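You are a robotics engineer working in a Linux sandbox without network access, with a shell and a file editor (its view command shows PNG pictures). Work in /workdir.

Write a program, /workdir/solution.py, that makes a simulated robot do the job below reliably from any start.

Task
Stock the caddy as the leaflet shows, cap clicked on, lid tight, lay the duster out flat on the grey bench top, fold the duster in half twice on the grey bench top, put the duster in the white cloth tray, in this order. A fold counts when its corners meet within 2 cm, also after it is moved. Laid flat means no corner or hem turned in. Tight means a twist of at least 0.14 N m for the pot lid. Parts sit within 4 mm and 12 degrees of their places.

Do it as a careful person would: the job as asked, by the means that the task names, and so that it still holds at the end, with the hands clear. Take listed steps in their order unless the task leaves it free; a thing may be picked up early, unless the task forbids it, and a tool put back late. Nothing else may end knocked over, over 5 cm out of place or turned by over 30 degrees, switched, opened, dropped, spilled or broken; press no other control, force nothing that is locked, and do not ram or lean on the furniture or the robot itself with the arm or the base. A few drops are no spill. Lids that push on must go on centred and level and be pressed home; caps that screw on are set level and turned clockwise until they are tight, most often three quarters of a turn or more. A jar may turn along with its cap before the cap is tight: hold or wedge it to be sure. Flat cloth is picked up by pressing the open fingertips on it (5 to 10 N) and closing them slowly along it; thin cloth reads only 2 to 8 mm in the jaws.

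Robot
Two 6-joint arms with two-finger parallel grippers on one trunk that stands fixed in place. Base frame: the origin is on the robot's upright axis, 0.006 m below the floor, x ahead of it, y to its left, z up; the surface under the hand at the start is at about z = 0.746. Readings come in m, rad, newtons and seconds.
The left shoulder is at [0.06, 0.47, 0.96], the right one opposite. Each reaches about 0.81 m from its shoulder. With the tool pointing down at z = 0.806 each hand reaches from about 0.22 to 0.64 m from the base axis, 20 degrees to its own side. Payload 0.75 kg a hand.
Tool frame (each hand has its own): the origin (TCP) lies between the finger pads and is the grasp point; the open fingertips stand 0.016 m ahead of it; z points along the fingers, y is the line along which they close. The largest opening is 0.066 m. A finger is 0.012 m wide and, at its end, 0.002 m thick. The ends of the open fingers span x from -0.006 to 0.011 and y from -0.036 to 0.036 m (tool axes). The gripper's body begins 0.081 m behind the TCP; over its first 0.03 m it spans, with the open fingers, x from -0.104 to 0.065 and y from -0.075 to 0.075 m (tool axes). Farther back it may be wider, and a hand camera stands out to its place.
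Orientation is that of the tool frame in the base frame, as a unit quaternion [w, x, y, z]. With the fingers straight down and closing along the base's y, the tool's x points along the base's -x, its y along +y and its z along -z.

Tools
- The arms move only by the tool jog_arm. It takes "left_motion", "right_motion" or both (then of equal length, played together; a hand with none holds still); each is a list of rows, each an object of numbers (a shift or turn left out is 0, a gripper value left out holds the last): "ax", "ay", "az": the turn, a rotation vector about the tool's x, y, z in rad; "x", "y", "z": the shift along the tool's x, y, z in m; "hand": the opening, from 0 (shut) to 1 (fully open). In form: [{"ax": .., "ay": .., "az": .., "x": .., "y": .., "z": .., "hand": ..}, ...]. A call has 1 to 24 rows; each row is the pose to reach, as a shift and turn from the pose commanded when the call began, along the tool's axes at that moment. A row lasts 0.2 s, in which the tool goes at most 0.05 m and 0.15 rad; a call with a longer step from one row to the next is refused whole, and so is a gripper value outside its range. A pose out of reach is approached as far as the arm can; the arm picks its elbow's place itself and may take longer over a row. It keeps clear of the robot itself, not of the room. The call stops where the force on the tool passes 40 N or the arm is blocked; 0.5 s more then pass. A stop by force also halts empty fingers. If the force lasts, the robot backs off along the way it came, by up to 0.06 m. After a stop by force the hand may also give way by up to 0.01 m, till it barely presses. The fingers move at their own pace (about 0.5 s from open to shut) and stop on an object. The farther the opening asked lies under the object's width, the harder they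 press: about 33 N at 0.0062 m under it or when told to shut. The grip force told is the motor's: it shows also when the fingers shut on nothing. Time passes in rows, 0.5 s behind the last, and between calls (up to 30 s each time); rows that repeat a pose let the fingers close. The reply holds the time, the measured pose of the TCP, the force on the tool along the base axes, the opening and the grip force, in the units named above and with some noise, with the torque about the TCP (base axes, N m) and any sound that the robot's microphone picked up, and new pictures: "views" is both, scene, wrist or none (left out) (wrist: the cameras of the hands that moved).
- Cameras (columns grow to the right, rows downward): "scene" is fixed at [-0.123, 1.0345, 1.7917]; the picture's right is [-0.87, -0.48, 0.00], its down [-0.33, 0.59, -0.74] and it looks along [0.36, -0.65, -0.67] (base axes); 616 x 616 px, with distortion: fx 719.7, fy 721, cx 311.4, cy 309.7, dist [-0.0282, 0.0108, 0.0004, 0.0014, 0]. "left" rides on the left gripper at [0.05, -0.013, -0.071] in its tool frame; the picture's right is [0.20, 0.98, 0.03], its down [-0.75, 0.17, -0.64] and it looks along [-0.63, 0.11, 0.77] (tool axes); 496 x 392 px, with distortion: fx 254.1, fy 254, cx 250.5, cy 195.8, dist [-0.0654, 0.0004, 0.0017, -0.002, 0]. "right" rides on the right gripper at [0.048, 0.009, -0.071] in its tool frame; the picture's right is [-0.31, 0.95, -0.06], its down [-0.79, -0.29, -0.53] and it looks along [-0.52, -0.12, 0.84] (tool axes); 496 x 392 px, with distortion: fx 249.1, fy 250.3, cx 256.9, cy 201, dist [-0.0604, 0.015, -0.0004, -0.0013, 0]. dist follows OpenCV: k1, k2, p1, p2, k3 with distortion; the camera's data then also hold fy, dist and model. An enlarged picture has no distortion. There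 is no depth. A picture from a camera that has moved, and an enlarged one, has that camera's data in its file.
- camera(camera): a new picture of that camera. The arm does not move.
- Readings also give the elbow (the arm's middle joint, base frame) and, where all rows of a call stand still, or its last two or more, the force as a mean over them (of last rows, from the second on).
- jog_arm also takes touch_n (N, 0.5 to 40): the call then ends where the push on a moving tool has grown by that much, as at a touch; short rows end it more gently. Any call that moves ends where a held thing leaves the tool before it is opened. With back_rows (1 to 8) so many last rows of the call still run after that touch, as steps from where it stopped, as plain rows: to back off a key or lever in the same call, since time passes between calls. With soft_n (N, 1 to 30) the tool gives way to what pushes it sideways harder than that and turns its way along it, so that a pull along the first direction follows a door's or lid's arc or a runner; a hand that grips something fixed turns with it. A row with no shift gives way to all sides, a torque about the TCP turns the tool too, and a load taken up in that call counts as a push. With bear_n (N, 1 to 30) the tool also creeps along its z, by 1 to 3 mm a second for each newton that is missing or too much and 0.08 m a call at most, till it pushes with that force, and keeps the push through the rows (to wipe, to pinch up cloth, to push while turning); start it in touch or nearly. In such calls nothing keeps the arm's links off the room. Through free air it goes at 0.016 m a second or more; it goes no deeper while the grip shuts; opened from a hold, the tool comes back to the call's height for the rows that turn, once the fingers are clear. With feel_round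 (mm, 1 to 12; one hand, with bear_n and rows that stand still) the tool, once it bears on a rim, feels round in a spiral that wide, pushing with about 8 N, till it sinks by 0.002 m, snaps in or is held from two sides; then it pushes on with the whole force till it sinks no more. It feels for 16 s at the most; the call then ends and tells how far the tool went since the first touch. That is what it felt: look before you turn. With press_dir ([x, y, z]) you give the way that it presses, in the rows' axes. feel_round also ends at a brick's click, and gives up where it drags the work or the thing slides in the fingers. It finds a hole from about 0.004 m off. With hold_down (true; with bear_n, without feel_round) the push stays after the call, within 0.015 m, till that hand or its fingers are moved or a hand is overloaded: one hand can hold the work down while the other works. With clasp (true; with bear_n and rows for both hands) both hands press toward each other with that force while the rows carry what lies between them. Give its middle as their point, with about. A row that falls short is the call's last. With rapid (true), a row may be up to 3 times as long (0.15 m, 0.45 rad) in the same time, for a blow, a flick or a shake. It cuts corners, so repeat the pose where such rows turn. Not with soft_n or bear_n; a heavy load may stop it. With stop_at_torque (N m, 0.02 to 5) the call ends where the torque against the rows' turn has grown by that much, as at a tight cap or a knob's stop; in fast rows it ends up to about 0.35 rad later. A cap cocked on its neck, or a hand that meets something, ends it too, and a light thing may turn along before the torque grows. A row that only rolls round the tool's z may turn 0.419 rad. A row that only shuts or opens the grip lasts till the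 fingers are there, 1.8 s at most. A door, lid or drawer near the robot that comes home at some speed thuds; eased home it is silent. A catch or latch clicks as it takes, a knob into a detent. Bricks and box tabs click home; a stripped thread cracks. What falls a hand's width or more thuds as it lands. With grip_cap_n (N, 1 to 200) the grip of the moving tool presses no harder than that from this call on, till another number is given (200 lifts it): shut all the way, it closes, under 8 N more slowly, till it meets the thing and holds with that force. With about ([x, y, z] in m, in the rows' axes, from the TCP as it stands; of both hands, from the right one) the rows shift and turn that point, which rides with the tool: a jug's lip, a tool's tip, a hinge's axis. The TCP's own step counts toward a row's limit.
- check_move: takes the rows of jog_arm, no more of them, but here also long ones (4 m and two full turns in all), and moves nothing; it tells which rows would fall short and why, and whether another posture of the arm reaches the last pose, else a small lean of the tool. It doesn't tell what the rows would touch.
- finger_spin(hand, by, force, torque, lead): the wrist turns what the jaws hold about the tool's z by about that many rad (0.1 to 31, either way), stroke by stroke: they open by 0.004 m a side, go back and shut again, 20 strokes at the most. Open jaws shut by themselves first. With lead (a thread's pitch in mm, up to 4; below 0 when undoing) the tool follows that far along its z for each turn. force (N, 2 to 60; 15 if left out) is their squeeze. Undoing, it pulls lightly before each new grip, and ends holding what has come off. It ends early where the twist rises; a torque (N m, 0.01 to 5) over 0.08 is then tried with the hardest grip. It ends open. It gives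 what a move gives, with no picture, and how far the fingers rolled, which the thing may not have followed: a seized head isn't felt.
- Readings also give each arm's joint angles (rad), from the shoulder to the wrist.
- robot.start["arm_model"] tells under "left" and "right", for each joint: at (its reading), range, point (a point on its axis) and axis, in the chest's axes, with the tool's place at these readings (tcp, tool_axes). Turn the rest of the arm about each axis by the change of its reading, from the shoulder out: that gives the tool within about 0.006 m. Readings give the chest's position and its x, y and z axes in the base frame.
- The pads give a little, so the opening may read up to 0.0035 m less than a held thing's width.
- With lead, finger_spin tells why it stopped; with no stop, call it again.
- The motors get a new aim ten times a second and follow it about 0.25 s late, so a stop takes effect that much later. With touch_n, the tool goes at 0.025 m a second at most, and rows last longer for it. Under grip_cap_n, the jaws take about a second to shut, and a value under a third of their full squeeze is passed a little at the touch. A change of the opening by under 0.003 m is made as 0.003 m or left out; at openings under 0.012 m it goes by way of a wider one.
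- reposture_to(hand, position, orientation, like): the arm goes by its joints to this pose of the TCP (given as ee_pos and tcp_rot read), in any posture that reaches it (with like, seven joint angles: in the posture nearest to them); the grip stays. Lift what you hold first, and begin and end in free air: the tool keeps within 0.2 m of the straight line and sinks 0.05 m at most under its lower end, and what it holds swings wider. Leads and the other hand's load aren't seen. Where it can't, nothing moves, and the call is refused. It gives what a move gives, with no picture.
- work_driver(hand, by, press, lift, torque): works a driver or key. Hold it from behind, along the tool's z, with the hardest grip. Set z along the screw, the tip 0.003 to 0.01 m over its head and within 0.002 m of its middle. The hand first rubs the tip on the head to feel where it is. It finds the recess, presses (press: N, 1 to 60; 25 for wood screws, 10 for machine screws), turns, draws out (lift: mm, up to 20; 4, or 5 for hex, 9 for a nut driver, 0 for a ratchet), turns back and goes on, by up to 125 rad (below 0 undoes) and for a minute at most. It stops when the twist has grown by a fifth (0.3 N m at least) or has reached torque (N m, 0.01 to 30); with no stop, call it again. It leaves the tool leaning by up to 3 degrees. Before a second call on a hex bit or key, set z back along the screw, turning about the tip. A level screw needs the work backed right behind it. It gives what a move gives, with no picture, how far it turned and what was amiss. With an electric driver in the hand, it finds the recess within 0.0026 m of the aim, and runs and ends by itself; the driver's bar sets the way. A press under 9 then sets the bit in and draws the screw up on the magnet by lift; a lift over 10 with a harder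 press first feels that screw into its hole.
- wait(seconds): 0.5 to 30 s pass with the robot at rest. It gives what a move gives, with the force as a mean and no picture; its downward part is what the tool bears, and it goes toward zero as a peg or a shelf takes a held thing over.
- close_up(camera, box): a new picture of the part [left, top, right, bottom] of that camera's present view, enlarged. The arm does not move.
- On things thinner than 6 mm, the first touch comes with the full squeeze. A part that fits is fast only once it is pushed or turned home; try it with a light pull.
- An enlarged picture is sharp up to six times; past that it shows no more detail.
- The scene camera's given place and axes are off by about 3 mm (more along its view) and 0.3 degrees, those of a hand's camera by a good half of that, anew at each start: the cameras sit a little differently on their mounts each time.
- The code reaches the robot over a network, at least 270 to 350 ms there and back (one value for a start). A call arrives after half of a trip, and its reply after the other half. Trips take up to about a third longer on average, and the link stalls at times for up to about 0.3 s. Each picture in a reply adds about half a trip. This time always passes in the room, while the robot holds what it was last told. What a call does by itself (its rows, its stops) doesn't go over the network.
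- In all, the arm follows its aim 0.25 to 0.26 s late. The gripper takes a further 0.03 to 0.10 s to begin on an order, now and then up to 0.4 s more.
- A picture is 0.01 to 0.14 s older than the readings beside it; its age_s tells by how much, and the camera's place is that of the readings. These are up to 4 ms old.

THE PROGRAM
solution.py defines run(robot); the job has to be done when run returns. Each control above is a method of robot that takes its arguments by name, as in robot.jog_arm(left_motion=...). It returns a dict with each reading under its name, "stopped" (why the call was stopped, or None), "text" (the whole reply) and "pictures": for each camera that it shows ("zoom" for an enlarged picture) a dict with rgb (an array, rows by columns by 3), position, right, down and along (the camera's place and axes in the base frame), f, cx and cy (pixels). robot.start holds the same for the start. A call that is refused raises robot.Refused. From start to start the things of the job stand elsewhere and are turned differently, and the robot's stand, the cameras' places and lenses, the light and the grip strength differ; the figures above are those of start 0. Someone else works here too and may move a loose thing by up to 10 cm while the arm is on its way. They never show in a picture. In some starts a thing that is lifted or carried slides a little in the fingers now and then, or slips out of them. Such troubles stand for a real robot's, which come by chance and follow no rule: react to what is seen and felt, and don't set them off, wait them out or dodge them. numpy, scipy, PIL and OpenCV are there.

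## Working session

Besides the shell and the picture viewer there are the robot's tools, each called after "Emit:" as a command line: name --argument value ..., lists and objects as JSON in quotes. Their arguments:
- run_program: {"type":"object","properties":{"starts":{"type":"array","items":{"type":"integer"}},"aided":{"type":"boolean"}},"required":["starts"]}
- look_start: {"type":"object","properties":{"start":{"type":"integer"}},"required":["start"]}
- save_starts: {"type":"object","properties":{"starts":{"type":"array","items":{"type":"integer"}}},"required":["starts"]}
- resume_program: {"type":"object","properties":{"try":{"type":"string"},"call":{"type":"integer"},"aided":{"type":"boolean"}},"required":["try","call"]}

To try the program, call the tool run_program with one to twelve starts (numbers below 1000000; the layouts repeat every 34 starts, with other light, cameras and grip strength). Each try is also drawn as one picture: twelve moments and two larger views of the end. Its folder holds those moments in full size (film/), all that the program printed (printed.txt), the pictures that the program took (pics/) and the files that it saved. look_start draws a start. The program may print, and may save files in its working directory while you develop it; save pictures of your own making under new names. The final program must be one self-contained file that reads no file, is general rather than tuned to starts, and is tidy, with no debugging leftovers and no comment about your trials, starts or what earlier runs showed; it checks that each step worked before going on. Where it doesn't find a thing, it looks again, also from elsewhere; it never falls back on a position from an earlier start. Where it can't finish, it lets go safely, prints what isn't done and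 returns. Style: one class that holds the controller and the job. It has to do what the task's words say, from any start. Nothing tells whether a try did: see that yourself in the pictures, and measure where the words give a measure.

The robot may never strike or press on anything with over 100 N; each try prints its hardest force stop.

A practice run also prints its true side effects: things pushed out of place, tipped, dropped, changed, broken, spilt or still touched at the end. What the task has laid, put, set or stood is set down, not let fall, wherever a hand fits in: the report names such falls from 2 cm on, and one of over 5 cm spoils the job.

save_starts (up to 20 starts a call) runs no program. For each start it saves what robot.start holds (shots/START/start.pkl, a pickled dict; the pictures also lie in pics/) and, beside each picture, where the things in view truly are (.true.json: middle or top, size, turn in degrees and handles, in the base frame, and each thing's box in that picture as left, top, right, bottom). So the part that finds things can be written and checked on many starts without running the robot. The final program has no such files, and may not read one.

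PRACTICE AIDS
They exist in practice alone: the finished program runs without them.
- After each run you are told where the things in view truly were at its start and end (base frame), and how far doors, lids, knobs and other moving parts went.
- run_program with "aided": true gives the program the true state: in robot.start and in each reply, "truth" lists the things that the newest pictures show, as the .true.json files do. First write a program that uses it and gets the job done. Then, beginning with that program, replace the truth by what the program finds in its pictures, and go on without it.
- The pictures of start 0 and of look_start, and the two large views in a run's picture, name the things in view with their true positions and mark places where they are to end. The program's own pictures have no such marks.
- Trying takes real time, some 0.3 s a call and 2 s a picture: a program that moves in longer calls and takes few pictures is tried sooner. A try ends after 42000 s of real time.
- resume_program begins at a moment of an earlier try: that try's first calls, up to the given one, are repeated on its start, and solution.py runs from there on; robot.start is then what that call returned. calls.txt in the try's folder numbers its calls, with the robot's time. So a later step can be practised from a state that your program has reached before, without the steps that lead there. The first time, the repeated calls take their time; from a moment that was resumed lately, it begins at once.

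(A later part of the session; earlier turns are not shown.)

```bash
cd /workdir; cat > tmp/tab.py <<'E'
import json,glob,numpy as np
rows={}
for i in range(34):
    d={}
    for c in ('scene','left','right'):
        t=json.load(open(f'shots/{i}/pics/000_{c}.true.json'))['things']
        d.update({x['name']:x for x in t})
    s=f'{i:2d} '
    z0=d['care caddy']['foot_top_z'][0]
    for n,k in [('care caddy','cad'),('spray can','can'),('grease pot','pot'),('oil bottle','oil'),('can cap','cap'),('pot lid','lid'),('wire brush','br'),('brass rod','rod'),('polishing stone','st'),('duster','du'),('cloth tray','tray'),('tool rest','rest')]:
        x=d.get(n)
        if x is None: s+=f'{k}:-- '; continue
        c=x['centre']; s+=f"{k} {c[0]*100:.0f},{c[1]*100:.0f}"
        if k in('cad','tray','rest'): s+=f"@{x['yaw']:.0f}"
        if k in('br','rod','st'): s+=f"z{(c[2]-z0)*1000:.0f}"
        s+=' '
    b=d.get('grey bench top'); s+=f"z0 {z0} "+(f"B {b['top'][:2]} {b['yaw']}" if b else '')
    print(s)
    for n,x in d.items(): rows.setdefault(n,set()).add(tuple(x.get('size',[])))
for n in rows: print(n,rows[n])
for i in range(34):
    c=json.load(open(f'shots/{i}/pics/000_scene.json')); print(i,np.round(c['position'],2),round(c['f']),end=' | ')
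E
python3 tmp/tab.py
```

```text
 0 cad 35,33@-105 can 55,16 pot 40,8 oil 46,27 cap 50,31 lid 37,-13 br 40,-37z18 rod 36,-36z18 st 31,-37z6 du 52,-10 tray 67,-35@-114 rest 42,-37@-91 z0 0.746 B [0.581, -0.058] -87.0
 1 cad 51,21@-91 can 39,39 pot 38,13 oil 54,40 cap 35,-1 lid 38,-12 br 39,-29z19 rod 35,-27z18 st 30,-29z14 du 55,-7 tray 53,-42@-106 rest 35,-24@-104 z0 0.746 
 2 cad 54,12@73 can 28,24 pot 56,26 oil 49,31 cap 33,7 lid 30,-6 br 34,-41z14 rod 31,-42z18 st 27,-43z14 du 46,-12 tray 55,-37@-108 rest 30,-39@-116 z0 0.734 B [0.556, -0.123] -91.0
 3 cad 56,25@-86 can 46,28 pot 32,14 oil 42,42 cap 30,30 lid 60,8 br 37,-39z19 rod 33,-40z18 st 29,-41z13 du 52,-8 tray 66,-36@-108 rest 36,-41@-22 z0 0.738 
 4 cad 42,35@-98 can 46,16 pot 43,50 oil 54,15 cap 33,13 lid 40,11 br 40,-33z13 rod 36,-31z16 st 32,-30z12 du 50,-2 tray:-- rest 35,-37@-141 z0 0.735 B [0.583, -0.006] -87.0
 5 cad 59,26@-99 can 50,24 pot 33,1 oil 43,24 cap 42,8 lid 52,6 br 34,-47z17 rod 30,-45z15 st 27,-42z15 du 46,-17 tray:-- rest 33,-41@-133 z0 0.748 B [0.573, -0.142] -96.0
 6 cad 53,33@-65 can 43,22 pot 33,17 oil 65,-2 cap 31,2 lid 53,7 br 41,-36z19 rod 37,-37z17 st 32,-38z6 du 53,-14 tray 62,-45@-113 rest 41,-34@-94 z0 0.741 B [0.605, -0.113] -89.0
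 7 cad 52,15@-134 can 29,6 pot 48,36 oil 30,-6 cap 35,15 lid 40,-6 br 41,-43z19 rod 35,-46z18 st 31,-47z6 du 56,-13 tray:-- rest 40,-42@-69 z0 0.731 B [0.61, -0.132] -90.0
 8 cad 51,29@-72 can 31,44 pot 40,46 oil 26,18 cap 33,29 lid 37,17 br 41,-39z13 rod 36,-40z17 st 32,-40z18 du 48,-4 tray:-- rest:-- z0 0.737 B [0.566, -0.018] -83.0
 9 cad 52,26@-4 can 48,7 pot 34,16 oil 54,4 cap 67,-2 lid 44,-3 br 40,-43z15 rod 36,-41z18 st 32,-40z13 du 52,-22 tray 61,-50@-108 rest 38,-38@-156 z0 0.746 B [0.616, -0.187] -89.0
10 cad 54,24@-79 can 43,24 pot 36,6 oil 43,-2 cap 31,12 lid 42,31 br 40,-35z16 rod 36,-35z18 st 31,-37z6 du 50,-13 tray 63,-35@-72 rest 38,-31@-64 z0 0.736 B [0.57, -0.095] -85.0
11 cad 56,29@-86 can 35,33 pot 40,18 oil 41,7 cap 43,28 lid 56,14 br 35,-28z19 rod 29,-30z18 st 24,-30z6 du 43,-3 tray 49,-42@-117 rest 32,-26@-57 z0 0.745 B [0.553, -0.052] -96.0
12 cad 50,30@55 can 32,36 pot 31,21 oil 29,29 cap 34,16 lid 28,-6 br 34,-34z19 rod 37,-33z18 st 28,-34z15 du 48,-3 tray:-- rest 35,-31@-58 z0 0.74 B [0.583, -0.016] -89.0
13 cad 55,35@61 can 48,22 pot 39,15 oil 38,40 cap 34,24 lid 40,27 br 36,-24z20 rod 32,-27z18 st 27,-27z18 du 51,-3 tray 54,-27@-77 rest 33,-28@-82 z0 0.745 B [0.563, 0.019] -92.0
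14 cad 58,27@-97 can 36,10 pot 34,-7 oil 47,5 cap 61,7 lid 31,17 br 39,-42z19 rod 35,-43z18 st 29,-43z6 du 50,-11 tray 62,-37@-115 rest 37,-41@-35 z0 0.748 B [0.6, -0.11] -89.0
15 cad 64,26@-103 can 35,-10 pot 57,12 oil 55,41 cap 41,22 lid 45,11 br 32,-43z19 rod 42,-41z18 st 37,-42z18 du 56,-13 tray 63,-42@-135 rest 38,-42@-61 z0 0.748 B [0.622, -0.092] -91.0
16 cad 61,26@-85 can 37,16 pot 32,37 oil 65,2 cap 45,19 lid 37,-4 br 38,-39z19 rod 33,-38z17 st 29,-37z6 du 52,-8 tray:-- rest 39,-36@-94 z0 0.739 B [0.604, -0.064] -93.0
17 cad 45,42@-176 can 34,30 pot 42,6 oil 58,21 cap 52,18 lid 34,-1 br 38,-41z13 rod 34,-40z16 st 29,-38z12 du 51,-10 tray 61,-38@-95 rest 34,-46@-137 z0 0.737 B [0.559, -0.054] -87.0
18 cad 68,26@-112 can 39,28 pot 51,34 oil 43,12 cap 62,11 lid 41,37 br 40,-22z19 rod 36,-21z15 st 32,-20z6 du 56,-10 tray:-- rest 40,-26@-82 z0 0.731 B [0.625, -0.054] -97.0
19 cad 58,29@-71 can 30,22 pot 34,31 oil 58,49 cap 45,22 lid 35,-0 br 40,-39z19 rod 36,-37z18 st 32,-35z6 du 55,1 tray:-- rest 40,-37@-147 z0 0.747 B [0.595, -0.015] -87.0
20 cad 56,21@-123 can 68,18 pot 37,14 oil 37,9 cap 50,41 lid 37,0 br 38,-37z19 rod 34,-33z18 st 28,-34z18 du 53,-0 tray 54,-34@-98 rest 33,-34@-94 z0 0.744 B [0.593, -0.059] -94.0
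21 cad 56,38@-98 can 38,35 pot 31,36 oil 24,39 cap 61,9 lid 35,18 br 39,-29z19 rod 35,-30z18 st 31,-33z6 du 49,-10 tray:-- rest 38,-27@-64 z0 0.746 B [0.576, -0.066] -85.0
22 cad 50,31@93 can 62,25 pot 34,-8 oil 51,10 cap 38,6 lid 30,30 br 38,-32z16 rod 34,-31z18 st 30,-29z14 du 53,-8 tray 65,-28@-120 rest 33,-33@-144 z0 0.738 B [0.573, -0.041] -88.0
23 cad 55,24@-105 can 53,7 pot 32,30 oil 30,2 cap 40,1 lid 51,39 br 43,-41z14 rod 38,-41z17 st 33,-41z6 du 54,-11 tray:-- rest 37,-34@-138 z0 0.732 B [0.601, -0.057] -84.0
24 cad 55,24@-66 can 36,16 pot 38,-2 oil 34,23 cap 45,2 lid 55,8 br 36,-42z18 rod 31,-43z14 st 27,-43z6 du 50,-10 tray:-- rest 38,-41@-125 z0 0.733 B [0.595, -0.101] -95.0
25 cad 52,25@-74 can 38,37 pot 30,7 oil 37,-14 cap 42,2 lid 33,24 br 43,-45z18 rod 38,-44z16 st 34,-43z6 du 49,-8 tray:-- rest:-- z0 0.732 B [0.595, -0.076] -84.0
26 cad 15,71@11 can 49,59 pot 23,42 oil 37,55 cap:-- lid 39,25 br 50,20z15 rod 48,16z18 st 45,13z18 du 46,42 tray 66,24@-50 rest 50,14@-64 z0 0.738 
27 cad 60,37@89 can 59,12 pot 50,13 oil 41,25 cap 37,45 lid 33,-5 br 39,-23z13 rod 35,-25z14 st 28,-28z6 du 50,-5 tray 60,-34@-83 rest 38,-29@-84 z0 0.736 B [0.59, -0.047] -92.0
28 cad 52,24@-115 can 30,-6 pot 56,8 oil 37,29 cap 39,3 lid 33,20 br 36,-38z19 rod 32,-38z17 st 28,-36z18 du 51,-15 tray 60,-38@-98 rest 35,-34@-98 z0 0.737 B [0.581, -0.076] -91.0
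29 cad 50,47@77 can 60,23 pot 61,10 oil 40,23 cap 35,14 lid 43,34 br 36,-20z19 rod 33,-18z18 st 28,-18z18 du 49,-1 tray 55,-37@-124 rest 34,-16@-94 z0 0.748 B [0.567, 0.013] -93.0
30 cad 50,23@65 can 32,22 pot 56,3 oil 37,14 cap 35,-4 lid 45,2 br 40,-39z19 rod 36,-38z16 st 32,-36z13 du 57,-16 tray:-- rest 37,-42@-80 z0 0.74 B [0.613, -0.119] -93.0
31 cad 62,19@-55 can 62,46 pot 42,19 oil 40,32 cap 47,11 lid 36,20 br 42,-24z19 rod 37,-24z18 st 31,-24z16 du 52,-8 tray:-- rest 38,-26@-72 z0 0.737 B [0.625, -0.055] -95.0
32 cad 56,16@-100 can 38,-9 pot 43,2 oil 46,36 cap 29,7 lid 58,39 br 39,-37z19 rod 35,-40z15 st 31,-39z15 du 53,-20 tray 62,-48@-112 rest 36,-34@-93 z0 0.743 B [0.596, -0.145] -90.0
33 cad 44,16@-99 can 58,14 pot 31,16 oil 52,33 cap 36,-2 lid 43,-0 br 32,-46z19 rod 28,-47z18 st 24,-48z18 du 47,-20 tray 59,-46@-110 rest 27,-49@-87 z0 0.731 B [0.546, -0.164] -95.0
care caddy {(0.19, 0.096, 0.03)}
spray can {(0.035, 0.035, 0.101)}
grease pot {(0.044, 0.044, 0.052)}
oil bottle {(0.028, 0.028, 0.1)}
wire brush {(0.014, 0.014, 0.112)}
brass rod {(0.012, 0.014, 0.11)}
polishing stone {(0.012, 0.012, 0.1)}
can cap {(0.035, 0.035, 0.027)}
pot lid {(0.047, 0.047, 0.012)}
duster {()}
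grey bench top {(1.18, 0.68)}
white cloth tray {(0.234, 0.184)}
tool rest {(0.08, 0.13, 0.012)}
cloth tray {(0.24, 0.19, 0.025)}
leaflet {(0.42, 0.193, 0.265)}
0 [-0.12  1.03  1.79] 720 | 1 [-0.06  0.76  2.06] 712 | 2 [-0.49 -1.21  2.17] 722 | 3 [0.19 0.89 1.52] 556 | 4 [0.16 0.86 1.63] 525 | 5 [0.1  0.69 2.15] 652 | 6 [-0.3   1.25  2.  ] 797 | 7 [0.13 0.52 1.81] 519 | 8 [0.09 0.11 2.02] 559 | 9 [0.04 0.56 2.17] 655 | 10 [ 0.18 -1.05  1.52] 489 | 11 [-0.03  1.16  2.33] 781 | 12 [0.2  0.93 1.58] 554 | 13 [0.16 0.97 1.54] 555 | 14 [0.03 1.02 1.84] 736 | 15 [-0.01  0.55  1.81] 505 | 16 [0.17 0.91 1.49] 568 | 17 [0.16 0.91 1.51] 552 | 18 [0.03 1.28 2.21] 774 | 19 [0.09 0.65 1.81] 495 | 20 [0.08 0.74 2.15] 649 | 21 [ 0.18 -1.14  1.31] 448 | 22 [-0.32  1.43  1.85] 781 | 23 [ 0.12 -0.93  1.61] 527 | 24 [0.17 0.81 2.1 ] 674 | 25 [ 0.04 -1.26  1.76] 646 | 26 [ 0.57 -0.3   1.86] 480 | 27 [0.17 0.92 1.5 ] 555 | 28 [0.02 0.82 2.06] 682 | 29 [-0.01  0.64  1.79] 527 | 30 [-0.09 -0.9   2.07] 606 | 31 [-0.04  0.82  2.01] 730 | 32 [-0.24  1.3   1.95] 821 | 33 [0.   1.26 2.13] 758 | 
```

```bash
cd /workdir; python3 -c "
import cv2, numpy as np
a=cv2.imread('shots/26/pics/000_scene.png');b=cv2.imread('shots/21/pics/000_scene.png')
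cv2.imwrite('tmp/a.png',np.hstack([a,b]))
"; cat shots/26/pics/000_scene.true.json; python3 -c "
import pickle
for i in range(34):
    d=pickle.load(open(f'/workdir/shots/{i}/start.pkl','rb'))
    print(i,d['left_ee_pos'],d['right_ee_pos'],d['chest position'],d['chest axes'][0], d['arm_model']['left']['point'][1])
"; grep -l leaflet shots/*/pics/*.true.json
```

```text
{"time_s": 0.0, "things": [{"name": "care caddy", "centre": [0.148, 0.706, 0.753], "size": [0.19, 0.096, 0.03], "yaw": 11.0, "tilt": 0, "foot_top_z": [0.738, 0.768], "box": [143, 234, 205, 265]}, {"name": "spray can", "centre": [0.488, 0.589, 0.788], "size": [0.035, 0.035, 0.101], "yaw": -93.0, "tilt": 0, "foot_top_z": [0.738, 0.839], "box": [276, 262, 289, 290]}, {"name": "grease pot", "centre": [0.233, 0.418, 0.764], "size": [0.044, 0.044, 0.052], "yaw": 137.0, "tilt": 0, "foot_top_z": [0.738, 0.79], "box": [177, 315, 197, 338]}, {"name": "oil bottle", "centre": [0.367, 0.55, 0.788], "size": [0.028, 0.028, 0.1], "yaw": 168.0, "tilt": 0, "foot_top_z": [0.738, 0.838], "box": [234, 273, 246, 298]}, {"name": "wire brush", "centre": [0.501, 0.202, 0.753], "size": [0.014, 0.014, 0.112], "yaw": -64.0, "tilt": 81, "foot_top_z": [0.737, 0.769], "box": [260, 393, 300, 416]}, {"name": "brass rod", "centre": [0.478, 0.162, 0.756], "size": [0.012, 0.014, 0.11], "yaw": 114.0, "tilt": 90, "foot_top_z": [0.749, 0.762], "box": [250, 405, 290, 432]}, {"name": "polishing stone", "centre": [0.45, 0.126, 0.756], "size": [0.012, 0.012, 0.1], "yaw": -26.0, "tilt": 90, "foot_top_z": [0.75, 0.762], "box": [239, 420, 276, 446]}, {"name": "pot lid", "centre": [0.394, 0.246, 0.744], "size": [0.047, 0.047, 0.012], "yaw": -98.0, "tilt": 0, "foot_top_z": [0.738, 0.75], "box": [230, 379, 248, 398]}, {"name": "duster", "centre": [0.457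, 0.423, 0.754], "corners": [[0.569, 0.487, 0.738], [0.404, 0.539, 0.738], [0.337, 0.375, 0.75], [0.44, 0.315, 0.74]], "top_z": 0.789, "own_corners": [[0.348, 0.38, 0.738], [0.44, 0.315, 0.74], [0.496, 0.483, 0.738], [0.404, 0.539, 0.738]], "lies_open": 0.32, "box": [223, 296, 310, 365]}, {"name": "white cloth tray", "top": [0.656, 0.24, 0.742], "size": [0.234, 0.184], "yaw": -50.0}, {"name": "tool rest", "centre": [0.495, 0.142, 0.744], "size": [0.08, 0.13, 0.012], "yaw": -64.0, "tilt": 0, "foot_top_z": [0.738, 0.75], "box": [248, 405, 308, 455]}, {"name": "cloth tray", "centre": [0.656, 0.24, 0.75], "size": [0.24, 0.19, 0.025], "yaw": -50.0, "tilt": 0, "foot_top_z": [0.738, 0.763], "box": [286, 340, 402, 451]}]}0 [0.3378, 0.0979, 0.9912] [0.3656, -0.1999, 1.0369] [0.0, 0.0, 0.9597] [1.0, -0.0003, 0.0] [0.06, 0.47, 0.0]
1 [0.3404, 0.0908, 1.0182] [0.3706, -0.1908, 1.0085] [-0.0, -0.0001, 0.9599] [1.0, -0.0001, 0.0] [0.06, 0.47, 0.0]
2 [0.3433, 0.0786, 1.0012] [0.4574, -0.3682, 1.0142] [-0.0, 0.0002, 0.96] [1.0, 0.0, 0.0] [0.06, 0.47, 0.0]
3 [0.3333, 0.1158, 1.0373] [0.3426, -0.2377, 1.0242] [0.0001, 0.0002, 0.9597] [1.0, 0.0, 0.0] [0.06, 0.47, 0.0]
4 [0.3292, 0.1259, 1.0547] [0.3295, -0.1254, 1.0559] [0.0, -0.0001, 0.96] [1.0, 0.0, 0.0] [0.06, 0.47, 0.0]
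5 [0.3459, 0.0636, 0.9659] [0.3065, -0.1759, 1.0817] [0.0001, -0.0001, 0.96] [1.0, -0.0003, 0.0] [0.06, 0.47, 0.0]
6 [0.2798, 0.0705, 1.0684] [0.3455, -0.2339, 0.9898] [0.0001, -0.0001, 0.9601] [1.0, 0.0003, 0.0] [0.06, 0.47, 0.0]
7 [0.2818, 0.0605, 1.0611] [0.3545, -0.2203, 1.0504] [-0.0001, 0.0002, 0.9599] [1.0, 0.0, 0.0] [0.06, 0.47, 0.0]
8 [0.2754, 0.088, 1.0506] [0.2724, -0.0939, 1.0636] [0.0001, -0.0, 0.9601] [1.0, 0.0003, 0.0] [0.06, 0.47, 0.0]
9 [0.3442, 0.0768, 1.0334] [0.3838, -0.3349, 1.0669] [-0.0001, 0.0002, 0.9599] [1.0, 0.0, 0.0] [0.06, 0.47, 0.0]
10 [0.3373, 0.1033, 1.047] [0.3605, -0.2095, 1.0003] [-0.0, -0.0001, 0.9599] [1.0, 0.0, 0.0] [0.06, 0.47, 0.0]
11 [0.3303, 0.1236, 1.0429] [0.3558, -0.2173, 1.0719] [-0.0, -0.0001, 0.96] [1.0, 0.0001, 0.0] [0.06, 0.47, 0.0]
12 [0.329, 0.1278, 1.0478] [0.3095, -0.1701, 1.078] [0.0001, 0.0001, 0.9599] [1.0, 0.0, 0.0] [0.06, 0.47, 0.0]
13 [0.3891, 0.2268, 1.0293] [0.3273, -0.1307, 1.0113] [-0.0, 0.0, 0.9601] [1.0, -0.0004, 0.0] [0.06, 0.47, 0.0]
14 [0.342, 0.0837, 0.9906] [0.4081, -0.3313, 1.0713] [0.0, 0.0001, 0.96] [1.0, 0.0, 0.0] [0.06, 0.47, 0.0]
15 [0.2769, 0.0793, 1.057] [0.3838, -0.2649, 1.0534] [0.0001, 0.0001, 0.9602] [1.0, 0.0, 0.0] [0.06, 0.47, 0.0]
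16 [0.3333, 0.1144, 1.0435] [0.3511, -0.226, 1.0821] [-0.0001, 0.0, 0.9601] [1.0, 0.0001, 0.0] [0.06, 0.47, 0.0]
17 [0.3246, 0.1389, 1.052] [0.4362, -0.2722, 0.9835] [-0.0001, -0.0001, 0.9599] [1.0, 0.0, 0.0] [0.06, 0.47, 0.0]
18 [0.2719, 0.098, 1.0589] [0.2746, -0.0878, 1.072] [-0.0, -0.0001, 0.9599] [1.0, 0.0, 0.0] [0.06, 0.47, 0.0]
19 [0.3173, 0.1543, 1.0595] [0.3212, -0.1464, 1.0331] [0.0, 0.0001, 0.9602] [1.0, 0.0, 0.0] [0.06, 0.47, 0.0]
20 [0.3439, 0.0754, 1.0029] [0.3013, -0.1836, 1.0762] [-0.0002, -0.0001, 0.96] [1.0, 0.0, 0.0] [0.06, 0.47, 0.0]
21 [0.3211, 0.1473, 1.0458] [0.3308, -0.122, 1.0296] [0.0001, -0.0, 0.9602] [1.0, 0.0, 0.0] [0.06, 0.47, 0.0]
22 [0.3247, 0.1381, 1.0124] [0.4171, -0.2387, 1.006] [-0.0002, -0.0001, 0.96] [1.0, 0.0, 0.0] [0.06, 0.47, 0.0]
23 [0.3371, 0.1049, 1.0436] [0.3278, -0.1291, 1.0233] [0.0001, -0.0, 0.96] [1.0, 0.0, 0.0] [0.06, 0.47, 0.0]
24 [0.3429, 0.0815, 1.0037] [0.3478, -0.2313, 1.0752] [0.0, 0.0001, 0.9599] [1.0, -0.0005, 0.0] [0.06, 0.47, 0.0]
25 [0.3344, 0.1113, 1.0227] [0.3172, -0.1548, 1.0487] [0.0, -0.0001, 0.9602] [1.0, 0.0, 0.0] [0.06, 0.47, 0.0]
26 [0.3554, 0.4158, 1.0234] [0.2862, 0.0248, 0.9554] [-0.0, 0.0, 0.9599] [1.0, 0.0, 0.0] [0.06, 0.47, 0.0]
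27 [0.3296, 0.1257, 1.0282] [0.3739, -0.1831, 1.0043] [-0.0, 0.0001, 0.9601] [1.0, 0.0003, 0.0] [0.06, 0.47, 0.0]
28 [0.3395, 0.094, 0.9902] [0.3739, -0.1833, 1.0144] [0.0, -0.0001, 0.9598] [1.0, 0.0, 0.0] [0.06, 0.47, 0.0]
29 [0.3099, 0.1707, 1.0764] [0.3363, -0.1018, 1.0151] [0.0, -0.0001, 0.9599] [1.0, 0.0001, 0.0] [0.06, 0.47, 0.0]
30 [0.2824, 0.0581, 1.0538] [0.2981, -0.1888, 1.0831] [-0.0001, 0.0001, 0.96] [1.0, -0.0002, 0.0] [0.06, 0.47, 0.0]
31 [0.3269, 0.1334, 0.989] [0.3305, -0.1216, 0.9864] [-0.0001, -0.0001, 0.9602] [1.0, -0.0004, 0.0] [0.06, 0.47, 0.0]
32 [0.3403, 0.0912, 0.9828] [0.3406, -0.2401, 0.9869] [-0.0001, 0.0, 0.9599] [1.0, 0.0002, 0.0] [0.06, 0.47, 0.0]
33 [0.3491, 0.0451, 1.0005] [0.3431, -0.3347, 1.0003] [0.0, 0.0002, 0.9597] [1.0, 0.0, 0.0] [0.06, 0.47, 0.0]
shots/13/pics/000_left.true.json
shots/13/pics/000_right.true.json
shots/13/pics/000_scene.true.json
shots/28/pics/000_left.true.json
shots/28/pics/000_right.true.json
shots/28/pics/000_scene.true.json
```

View /workdir/tmp/a.png

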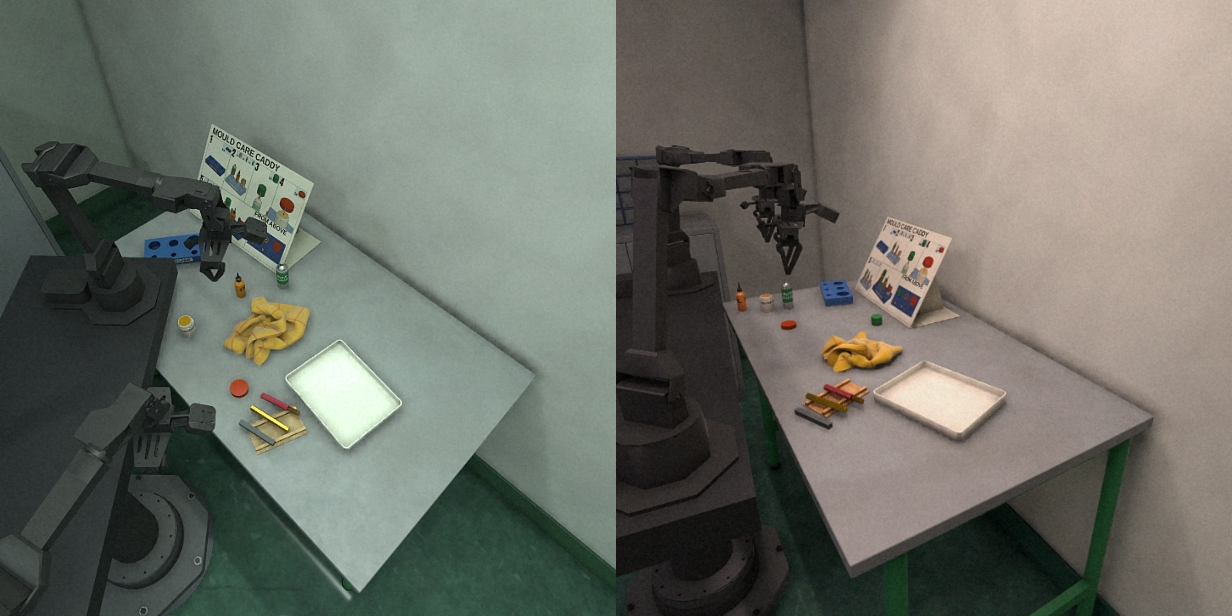

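```bash
cd /workdir; grep -h -o '{"name": "leaflet[^}]*}' shots/13/pics/000_scene.true.json shots/28/pics/000_scene.true.json; cat > solution.py <<'E'
import numpy as np, time, os, sys
def run(robot):
    print(os.getcwd(), sys.version, [m for m in dir(robot) if not m.startswith('_')])
    t=time.time()
    r=robot.close_up(camera='scene', box=[0,140,260,400])
    print(r['text'], time.time()-t)
    print({k:(v if k!='rgb' else v.shape) for k,v in r['pictures']['zoom'].items()})
    print(r.keys())
    for b in ([100,240,240,380],[40,280,180,420],[100,150,230,280],[30,190,150,310],[370,150,470,250],[180,270,310,400],[260,200,360,300],[320,305,420,415],[220,370,320,470]):
        r=robot.close_up(camera='scene', box=b)
    print(r['truth'])
    print(time.time()-t)
E
```

```text
{"name": "leaflet", "centre": [0.771, 0.327, 0.877], "size": [0.42, 0.193, 0.265], "yaw": -89.0, "tilt": 0, "foot_top_z": [0.745, 1.01], "box": [26, 141, 247, 399]}
{"name": "leaflet", "centre": [0.741, 0.182, 0.87], "size": [0.42, 0.193, 0.265], "yaw": -94.0, "tilt": 0, "foot_top_z": [0.737, 1.003], "box": [23, 163, 222, 399]}
```

Emit:
run_program --starts '[3]' --aided true

```text
start 3: the program ran to its end; ended at 5 s after 10 calls; force stops 0; side effects: none; picture: runs/003_start3/film.png
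truly, at the start (base frame, m): care caddy middle [0.56, 0.248, 0.753], turned -86.0 degrees; spray can middle [0.459, 0.28, 0.789], turned -164.0 degrees; grease pot middle [0.317, 0.144, 0.764], turned 140.0 degrees; oil bottle middle [0.421, 0.415, 0.788], turned -47.0 degrees; wire brush middle [0.373, -0.386, 0.757], turned 16.0 degrees; brass rod middle [0.33, -0.399, 0.756], turned 158.0 degrees; polishing stone middle [0.287, -0.408, 0.751], turned -22.0 degrees; can cap middle [0.299, 0.298, 0.752], turned -24.0 degrees; pot lid middle [0.598, 0.078, 0.745], turned -112.0 degrees; duster middle [0.517, -0.079, 0.757], its own corners [[0.454, -0.006, 0.739], [0.416, -0.115, 0.739], [0.597, -0.098, 0.739], [0.584, 0.037, 0.739]], 30% lying open; white cloth tray top [0.659, -0.365, 0.742], turned -108.0 degrees; tool rest middle [0.355, -0.406, 0.744], turned -22.0 degrees; cloth tray middle [0.659, -0.365, 0.751], turned -108.0 degrees
truly, at the end (base frame, m): care caddy middle [0.56, 0.248, 0.753], turned -86.0 degrees; spray can middle [0.459, 0.28, 0.789], turned -164.0 degrees; grease pot middle [0.317, 0.144, 0.764], turned 140.0 degrees; oil bottle middle [0.421, 0.415, 0.788], turned -47.0 degrees; wire brush middle [0.373, -0.386, 0.757], turned 16.0 degrees; brass rod middle [0.33, -0.399, 0.756], turned 158.0 degrees; polishing stone middle [0.287, -0.408, 0.751], turned -22.0 degrees; can cap middle [0.299, 0.298, 0.752], turned -24.0 degrees; pot lid middle [0.598, 0.078, 0.745], turned -112.0 degrees; duster middle [0.517, -0.079, 0.757], its own corners [[0.454, -0.006, 0.739], [0.416, -0.115, 0.739], [0.597, -0.098, 0.739], [0.584, 0.037, 0.739]], 30% lying open; white cloth tray top [0.659, -0.365, 0.742], turned -108.0 degrees; tool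 rest middle [0.355, -0.406, 0.744], turned -22.0 degrees; cloth tray middle [0.659, -0.365, 0.751], turned -108.0 degrees
r/runs/003_start3 3.13.15 (main, Aug  5 2026, 12:25:43) [GCC 15.3.0] ['Refused', 'start']
2.31 times; it has an f, cx and cy of its own 0.647770881652832
{'position': array([0.1893, 0.8908, 1.5186]), 'right': array([-0.9423, -0.3347,  0.    ]), 'down': array([-0.2254,  0.6348, -0.7391]), 'along': array([ 0.2473, -0.6965, -0.6736]), 'f': 1282.8, 'cx': 725.9, 'cy': 391.6, 'age_s': 0.111, 'rgb': (616, 616, 3)}
dict_keys(['stopped', 'text', '2.31 times; it has an f, cx and cy of its own', 'truth', 'pictures'])
[{'name': 'care caddy', 'centre': [0.56, 0.248, 0.753], 'size': [0.19, 0.096, 0.03], 'yaw': -86.0, 'tilt': 0, 'foot_top_z': [0.738, 0.768]}, {'name': 'spray can', 'centre': [0.459, 0.28, 0.789], 'size': [0.035, 0.035, 0.101], 'yaw': -164.0, 'tilt': 0, 'foot_top_z': [0.738, 0.839]}, {'name': 'grease pot', 'centre': [0.317, 0.144, 0.764], 'size': [0.044, 0.044, 0.052], 'yaw': 140.0, 'tilt': 0, 'foot_top_z': [0.738, 0.79]}, {'name': 'oil bottle', 'centre': [0.421, 0.415, 0.788], 'size': [0.028, 0.028, 0.1], 'yaw': -47.0, 'tilt': 0, 'foot_top_z': [0.738, 0.838]}, {'name': 'wire brush', 'centre': [0.373, -0.386, 0.757], 'size': [0.014, 0.014, 0.112], 'yaw': 16.0, 'tilt': 90, 'foot_top_z': [0.75, 0.764]}, {'name': 'brass rod', 'centre': [0.33, -0.399, 0.756], 'size': [0.012, 0.014, 0.11], 'yaw': 158.0, 'tilt': 90, 'foot_top_z': [0.75, 0.762]}, {'name': 'polishing stone', 'centre': [0.287, -0.408, 0.751], 'size': [0.012, 0.012, 0.1], 'yaw': -22.0, 'tilt': 84, 'foot_top_z': [0.738, 0.763]}, {'name': 'can cap', 'centre': [0.299, 0.298, 0.752], 'size': [0.035, 0.035, 0.027], 'yaw': -24.0, 'tilt': 0, 'foot_top_z': [0.738, 0.765]}, {'name': 'pot lid', 'centre':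 [0.598, 0.078, 0.745], 'size': [0.047, 0.047, 0.012], 'yaw': -112.0, 'tilt': 0, 'foot_top_z': [0.738, 0.751]}, {'name': 'duster', 'centre': [0.517, -0.079, 0.757], 'corners': [[0.629, -0.145, 0.751], [0.584, 0.037, 0.739], [0.431, -0.023, 0.753], [0.424, -0.122, 0.746]], 'top_z': 0.799, 'own_corners': [[0.454, -0.006, 0.739], [0.416, -0.115, 0.739], [0.597, -0.098, 0.739], [0.584, 0.037, 0.739]], 'lies_open': 0.3}, {'name': 'white cloth tray', 'top': [0.659, -0.365, 0.742], 'size': [0.234, 0.184], 'yaw': -108.0}, {'name': 'tool rest', 'centre': [0.355, -0.406, 0.744], 'size': [0.08, 0.13, 0.012], 'yaw': -22.0, 'tilt': 0, 'foot_top_z': [0.738, 0.75]}, {'name': 'cloth tray', 'centre': [0.659, -0.365, 0.751], 'size': [0.24, 0.19, 0.025], 'yaw': -108.0, 'tilt': 0, 'foot_top_z': [0.738, 0.763]}]
6.524128437042236
```

```bash
cd /workdir; ls -R runs/003_start3; cat runs/003_start3/calls.txt; cat > tmp/mont.py <<'E'
import sys,cv2,numpy as np
def mont(files,out,cols=3,size=None,label=True):
    ims=[]
    for f in files:
        im=cv2.imread(f) if isinstance(f,str) else f
        if size: 
            s=size/max(im.shape[:2]); im=cv2.resize(im,None,fx=s,fy=s,interpolation=cv2.INTER_AREA if s<1 else cv2.INTER_CUBIC)
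        else: im=im.copy()
        if label and isinstance(f,str): cv2.putText(im,f.split('/')[-1][:-4],(3,14),0,0.45,(0,255,255),1)
        ims.append(im)
    H=max(i.shape[0] for i in ims);W=max(i.shape[1] for i in ims)
    cols=min(cols,len(ims))
    rows=(len(ims)+cols-1)//cols
    o=np.zeros((rows*H,cols*W,3),np.uint8)
    for k,im in enumerate(ims): o[k//cols*H:k//cols*H+im.shape[0],k%cols*W:k%cols*W+im.shape[1]]=im
    cv2.imwrite(out,o)
if __name__=='__main__':
    mont(sys.argv[4:],sys.argv[1],int(sys.argv[2]),int(sys.argv[3]) or None)
E
python3 tmp/mont.py tmp/a.png 3 0 $(ls runs/003_start3/pics/*zoom*.png | head -5); python3 tmp/mont.py tmp/b.png 3 500 $(ls runs/003_start3/pics/*zoom*.png | tail -5)
```

```text
runs/003_start3:
calls.txt
film
film.png
pics
printed.txt
solution.py

runs/003_start3/film:
00_0s.png
01_0s.png
02_0s.png
03_0s.png
04_0s.png
05_0s.png
06_5s.png
07_5s.png
08_5s.png
09_5s.png
10_5s.png
11_5s.png

runs/003_start3/pics:
000_left.json
000_left.png
000_right.json
000_right.png
000_scene.json
000_scene.png
001_zoom.json
001_zoom.png
002_zoom.json
002_zoom.png
003_zoom.json
003_zoom.png
004_zoom.json
004_zoom.png
005_zoom.json
005_zoom.png
006_zoom.json
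006_zoom.png
007_zoom.json
007_zoom.png
008_zoom.json
008_zoom.png
009_zoom.json
009_zoom.png
010_zoom.json
010_zoom.png
1 0.2 s close_up
2 0.7 s close_up
3 1.2 s close_up
4 1.7 s close_up
5 2.2 s close_up
6 2.7 s close_up
7 3.2 s close_up
8 3.8 s close_up
9 4.3 s close_up
10 4.8 s close_up
```

View /workdir/tmp/a.png

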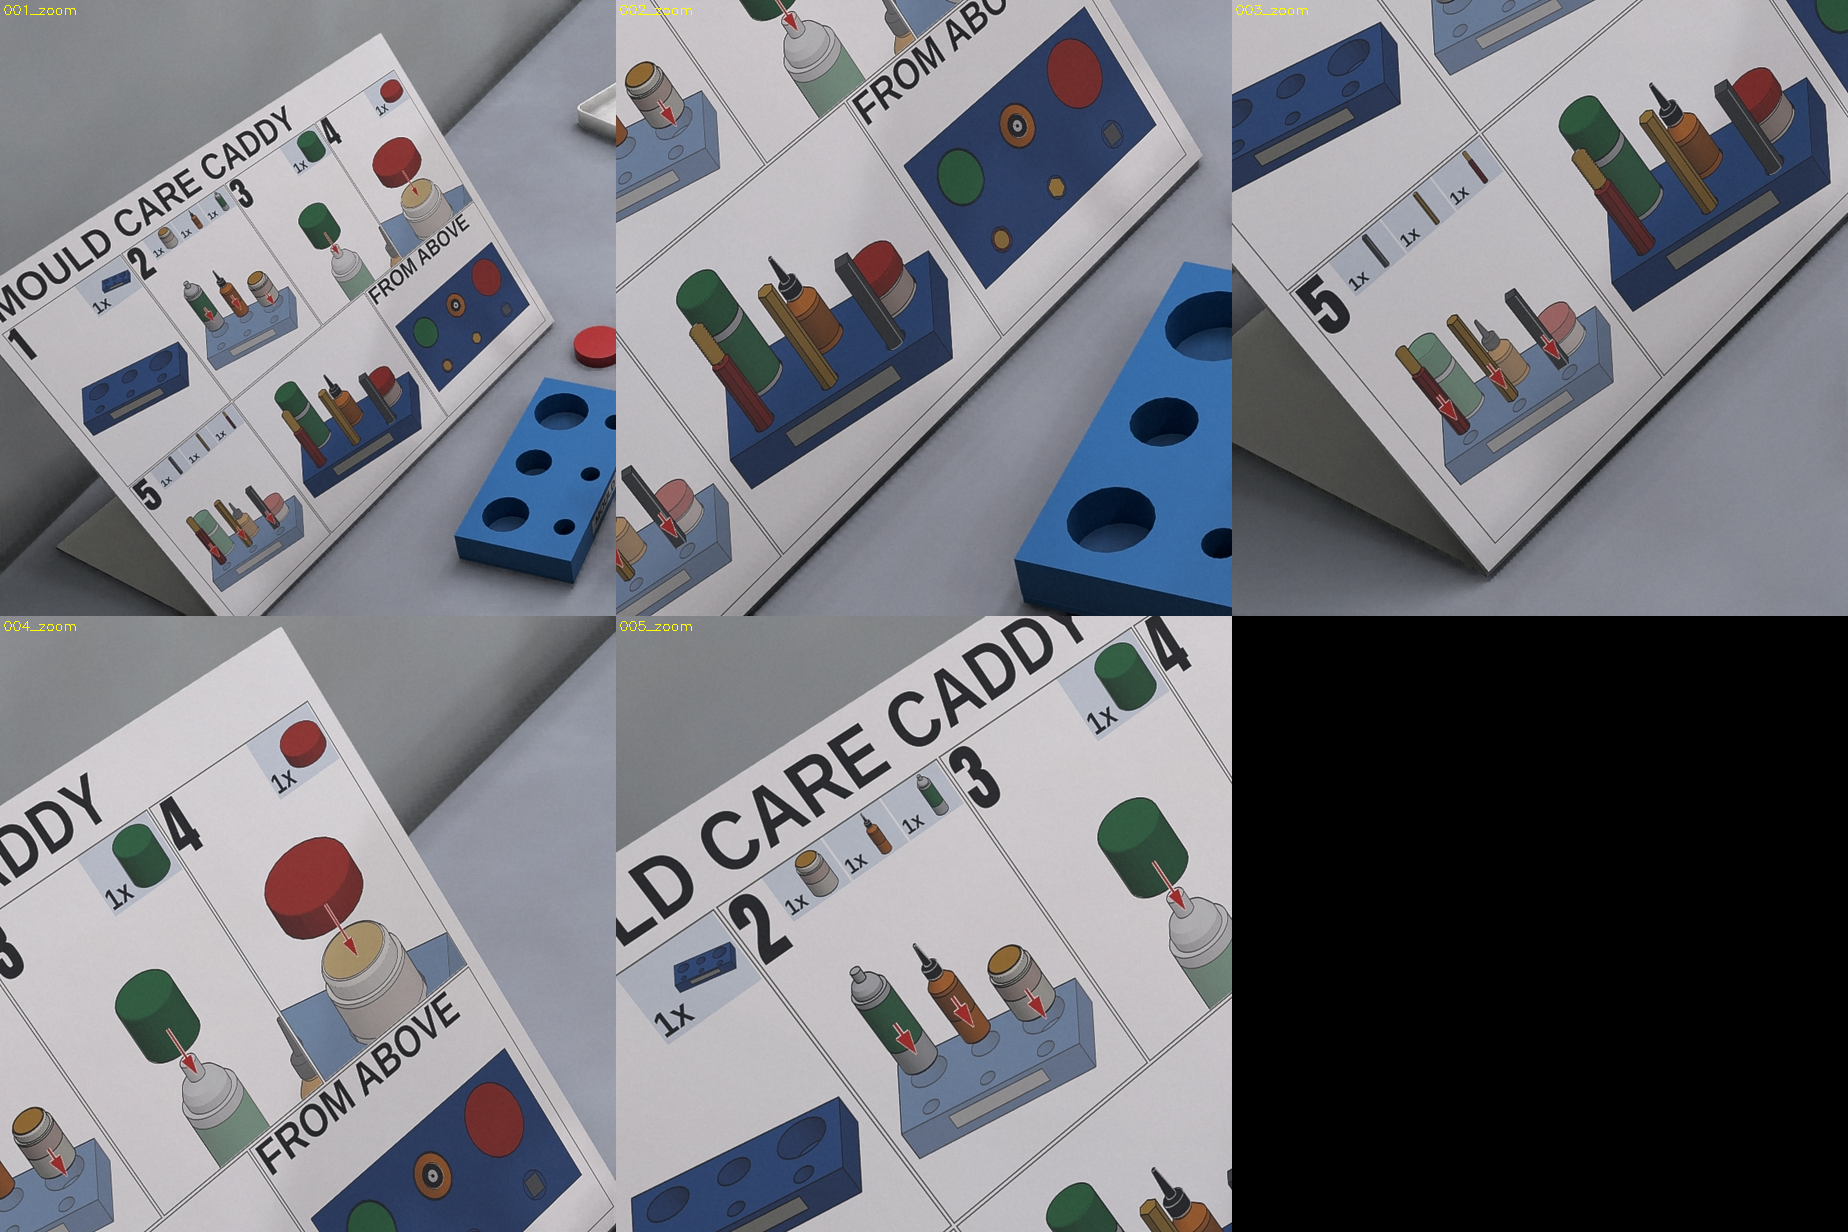

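View /workdir/tmp/b.png

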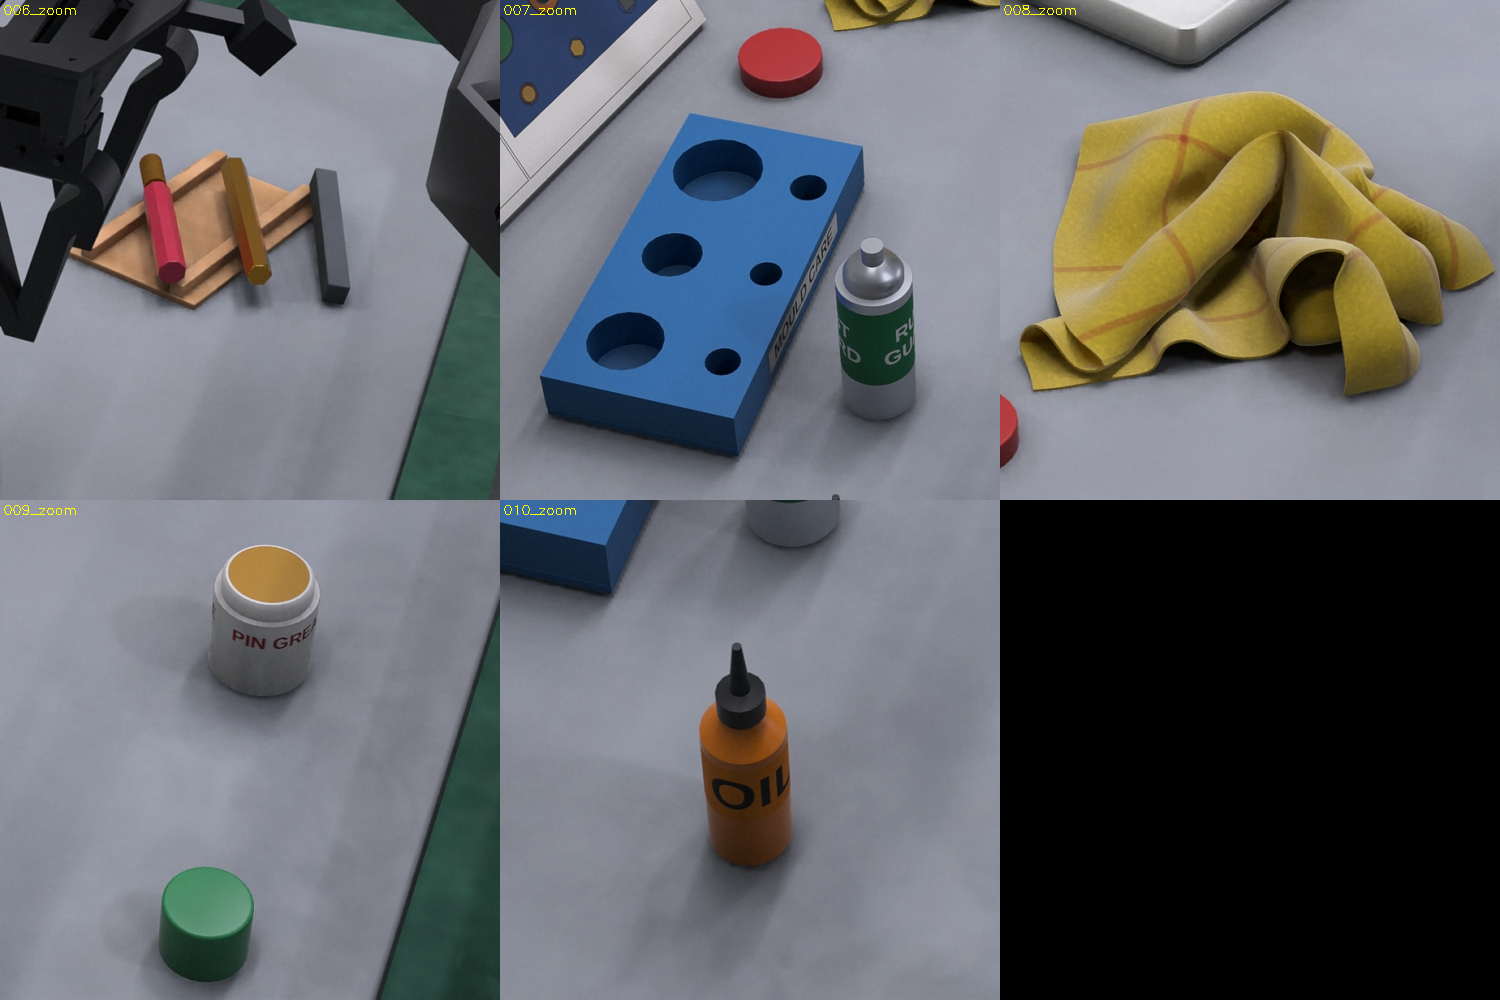

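```bash
mkdir -p /workdir/dev; cd /workdir; cat > dev/base.py <<'E'
import numpy as np, time, pickle, cv2
from scipy.spatial.transform import Rotation as Rot
UP=np.array([0,0,1.])
def unit(v): v=np.asarray(v,float); return v/np.linalg.norm(v)
def rv(v): return Rot.from_rotvec(v).as_matrix()
def logr(R): return Rot.from_matrix(R).as_rotvec()
def pose(R,p):
    T=np.eye(4);T[:3,:3]=R;T[:3,3]=p;return T
def quat(q): return Rot.from_quat([q[1],q[2],q[3],q[0]]).as_matrix()
DOWN=np.diag([-1.,1,-1])
def down(yaw,tilt=0,az=None):
    az=yaw if az is None else az
    return rv(-tilt*np.array([-np.sin(az),np.cos(az),0]))@rv(UP*yaw)@DOWN
def campose(p): return pose(np.array([p['right'],p['down'],p['along']]).T,p['position'])
class Bot:
    def __init__(s,robot):
        s.r=robot;s.last=dict(robot.start);s.log=[('start',{},robot.start,0)]
    def call(s,name,**k):
        t=time.time();r=getattr(s.r,name)(**k);s.log.append((name,k,r,time.time()-t));s.last.update(r);return r
    def T(s,h): return pose(quat(s.last[h+'_tcp_rot']),s.last[h+'_ee_pos'])
    def rel(s,h,D,v=0.04,w=0.13,hand=None,hold=0,**k):
        a=logr(D[:3,:3]);d=D[:3,3]
        n=int(max(1,np.ceil(np.linalg.norm(d)/v),np.ceil(np.linalg.norm(a)/w)))
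        if n+hold>24:
            H=pose(rv(a/2),d/2); s.rel(h,H,v,w,hand); return s.rel(h,np.linalg.inv(H)@D,v,w,hand,hold,**k)
        rows=[dict(zip(('ax','ay','az','x','y','z'),map(float,np.r_[a,d]*min(1,(i+1)/n)))) for i in range(n+hold)]
        if hand is not None:
            for r in rows:r['hand']=hand
        return s.call('jog_arm',**{h+'_motion':rows},**k)
    def go(s,h,T,**k): return s.rel(h,np.linalg.inv(s.T(h))@T,**k)
    def save(s): pickle.dump(s.log,open('log.pkl','wb'))
E
cat > solution.py <<'E'
import sys; sys.path.insert(0,'/workdir/dev')
from base import *
def run(robot):
    b=Bot(robot)
    tr={t['name']:t for t in robot.start['truth']}
    c=np.array(tr['care caddy']['centre'])
    C=np.linalg.inv(b.T('left'))@campose(robot.start['pictures']['left'])
    rng=np.random.default_rng(0)
    d=unit(C[:3,:3]@[0,-0.42,1])
    try:
        n=0
        while n<45:
            yaw=rng.uniform(-2.2,1.2);R=down(yaw,rng.uniform(0,0.6),rng.uniform(-3.2,3.2))
            dist=rng.uniform(0.27,0.42)
            p=c-R@d*dist-R@C[:3,3]
            w=p-0.2*R[:,2]-[0.06,0.47,0.96]
            if p[2]<0.92 or not 0.28<np.linalg.norm(w)<0.58 or np.linalg.norm(w[:2])<0.2 or p[0]>0.55: continue
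            T=pose(R,p)
            r=b.go('left',T,views='wrist');n+=1
            E=b.T('left')
            if n<3: print(r['text'])
            print(n,r['time'],round(b.log[-1][3],1),r['stopped'],np.round((E[:3,3]-p)*1000,1),np.round(np.degrees(logr(E[:3,:3]@R.T)),1),r['left_wrist_force'])
    finally: b.save()
E
```

```text
(no output)
```

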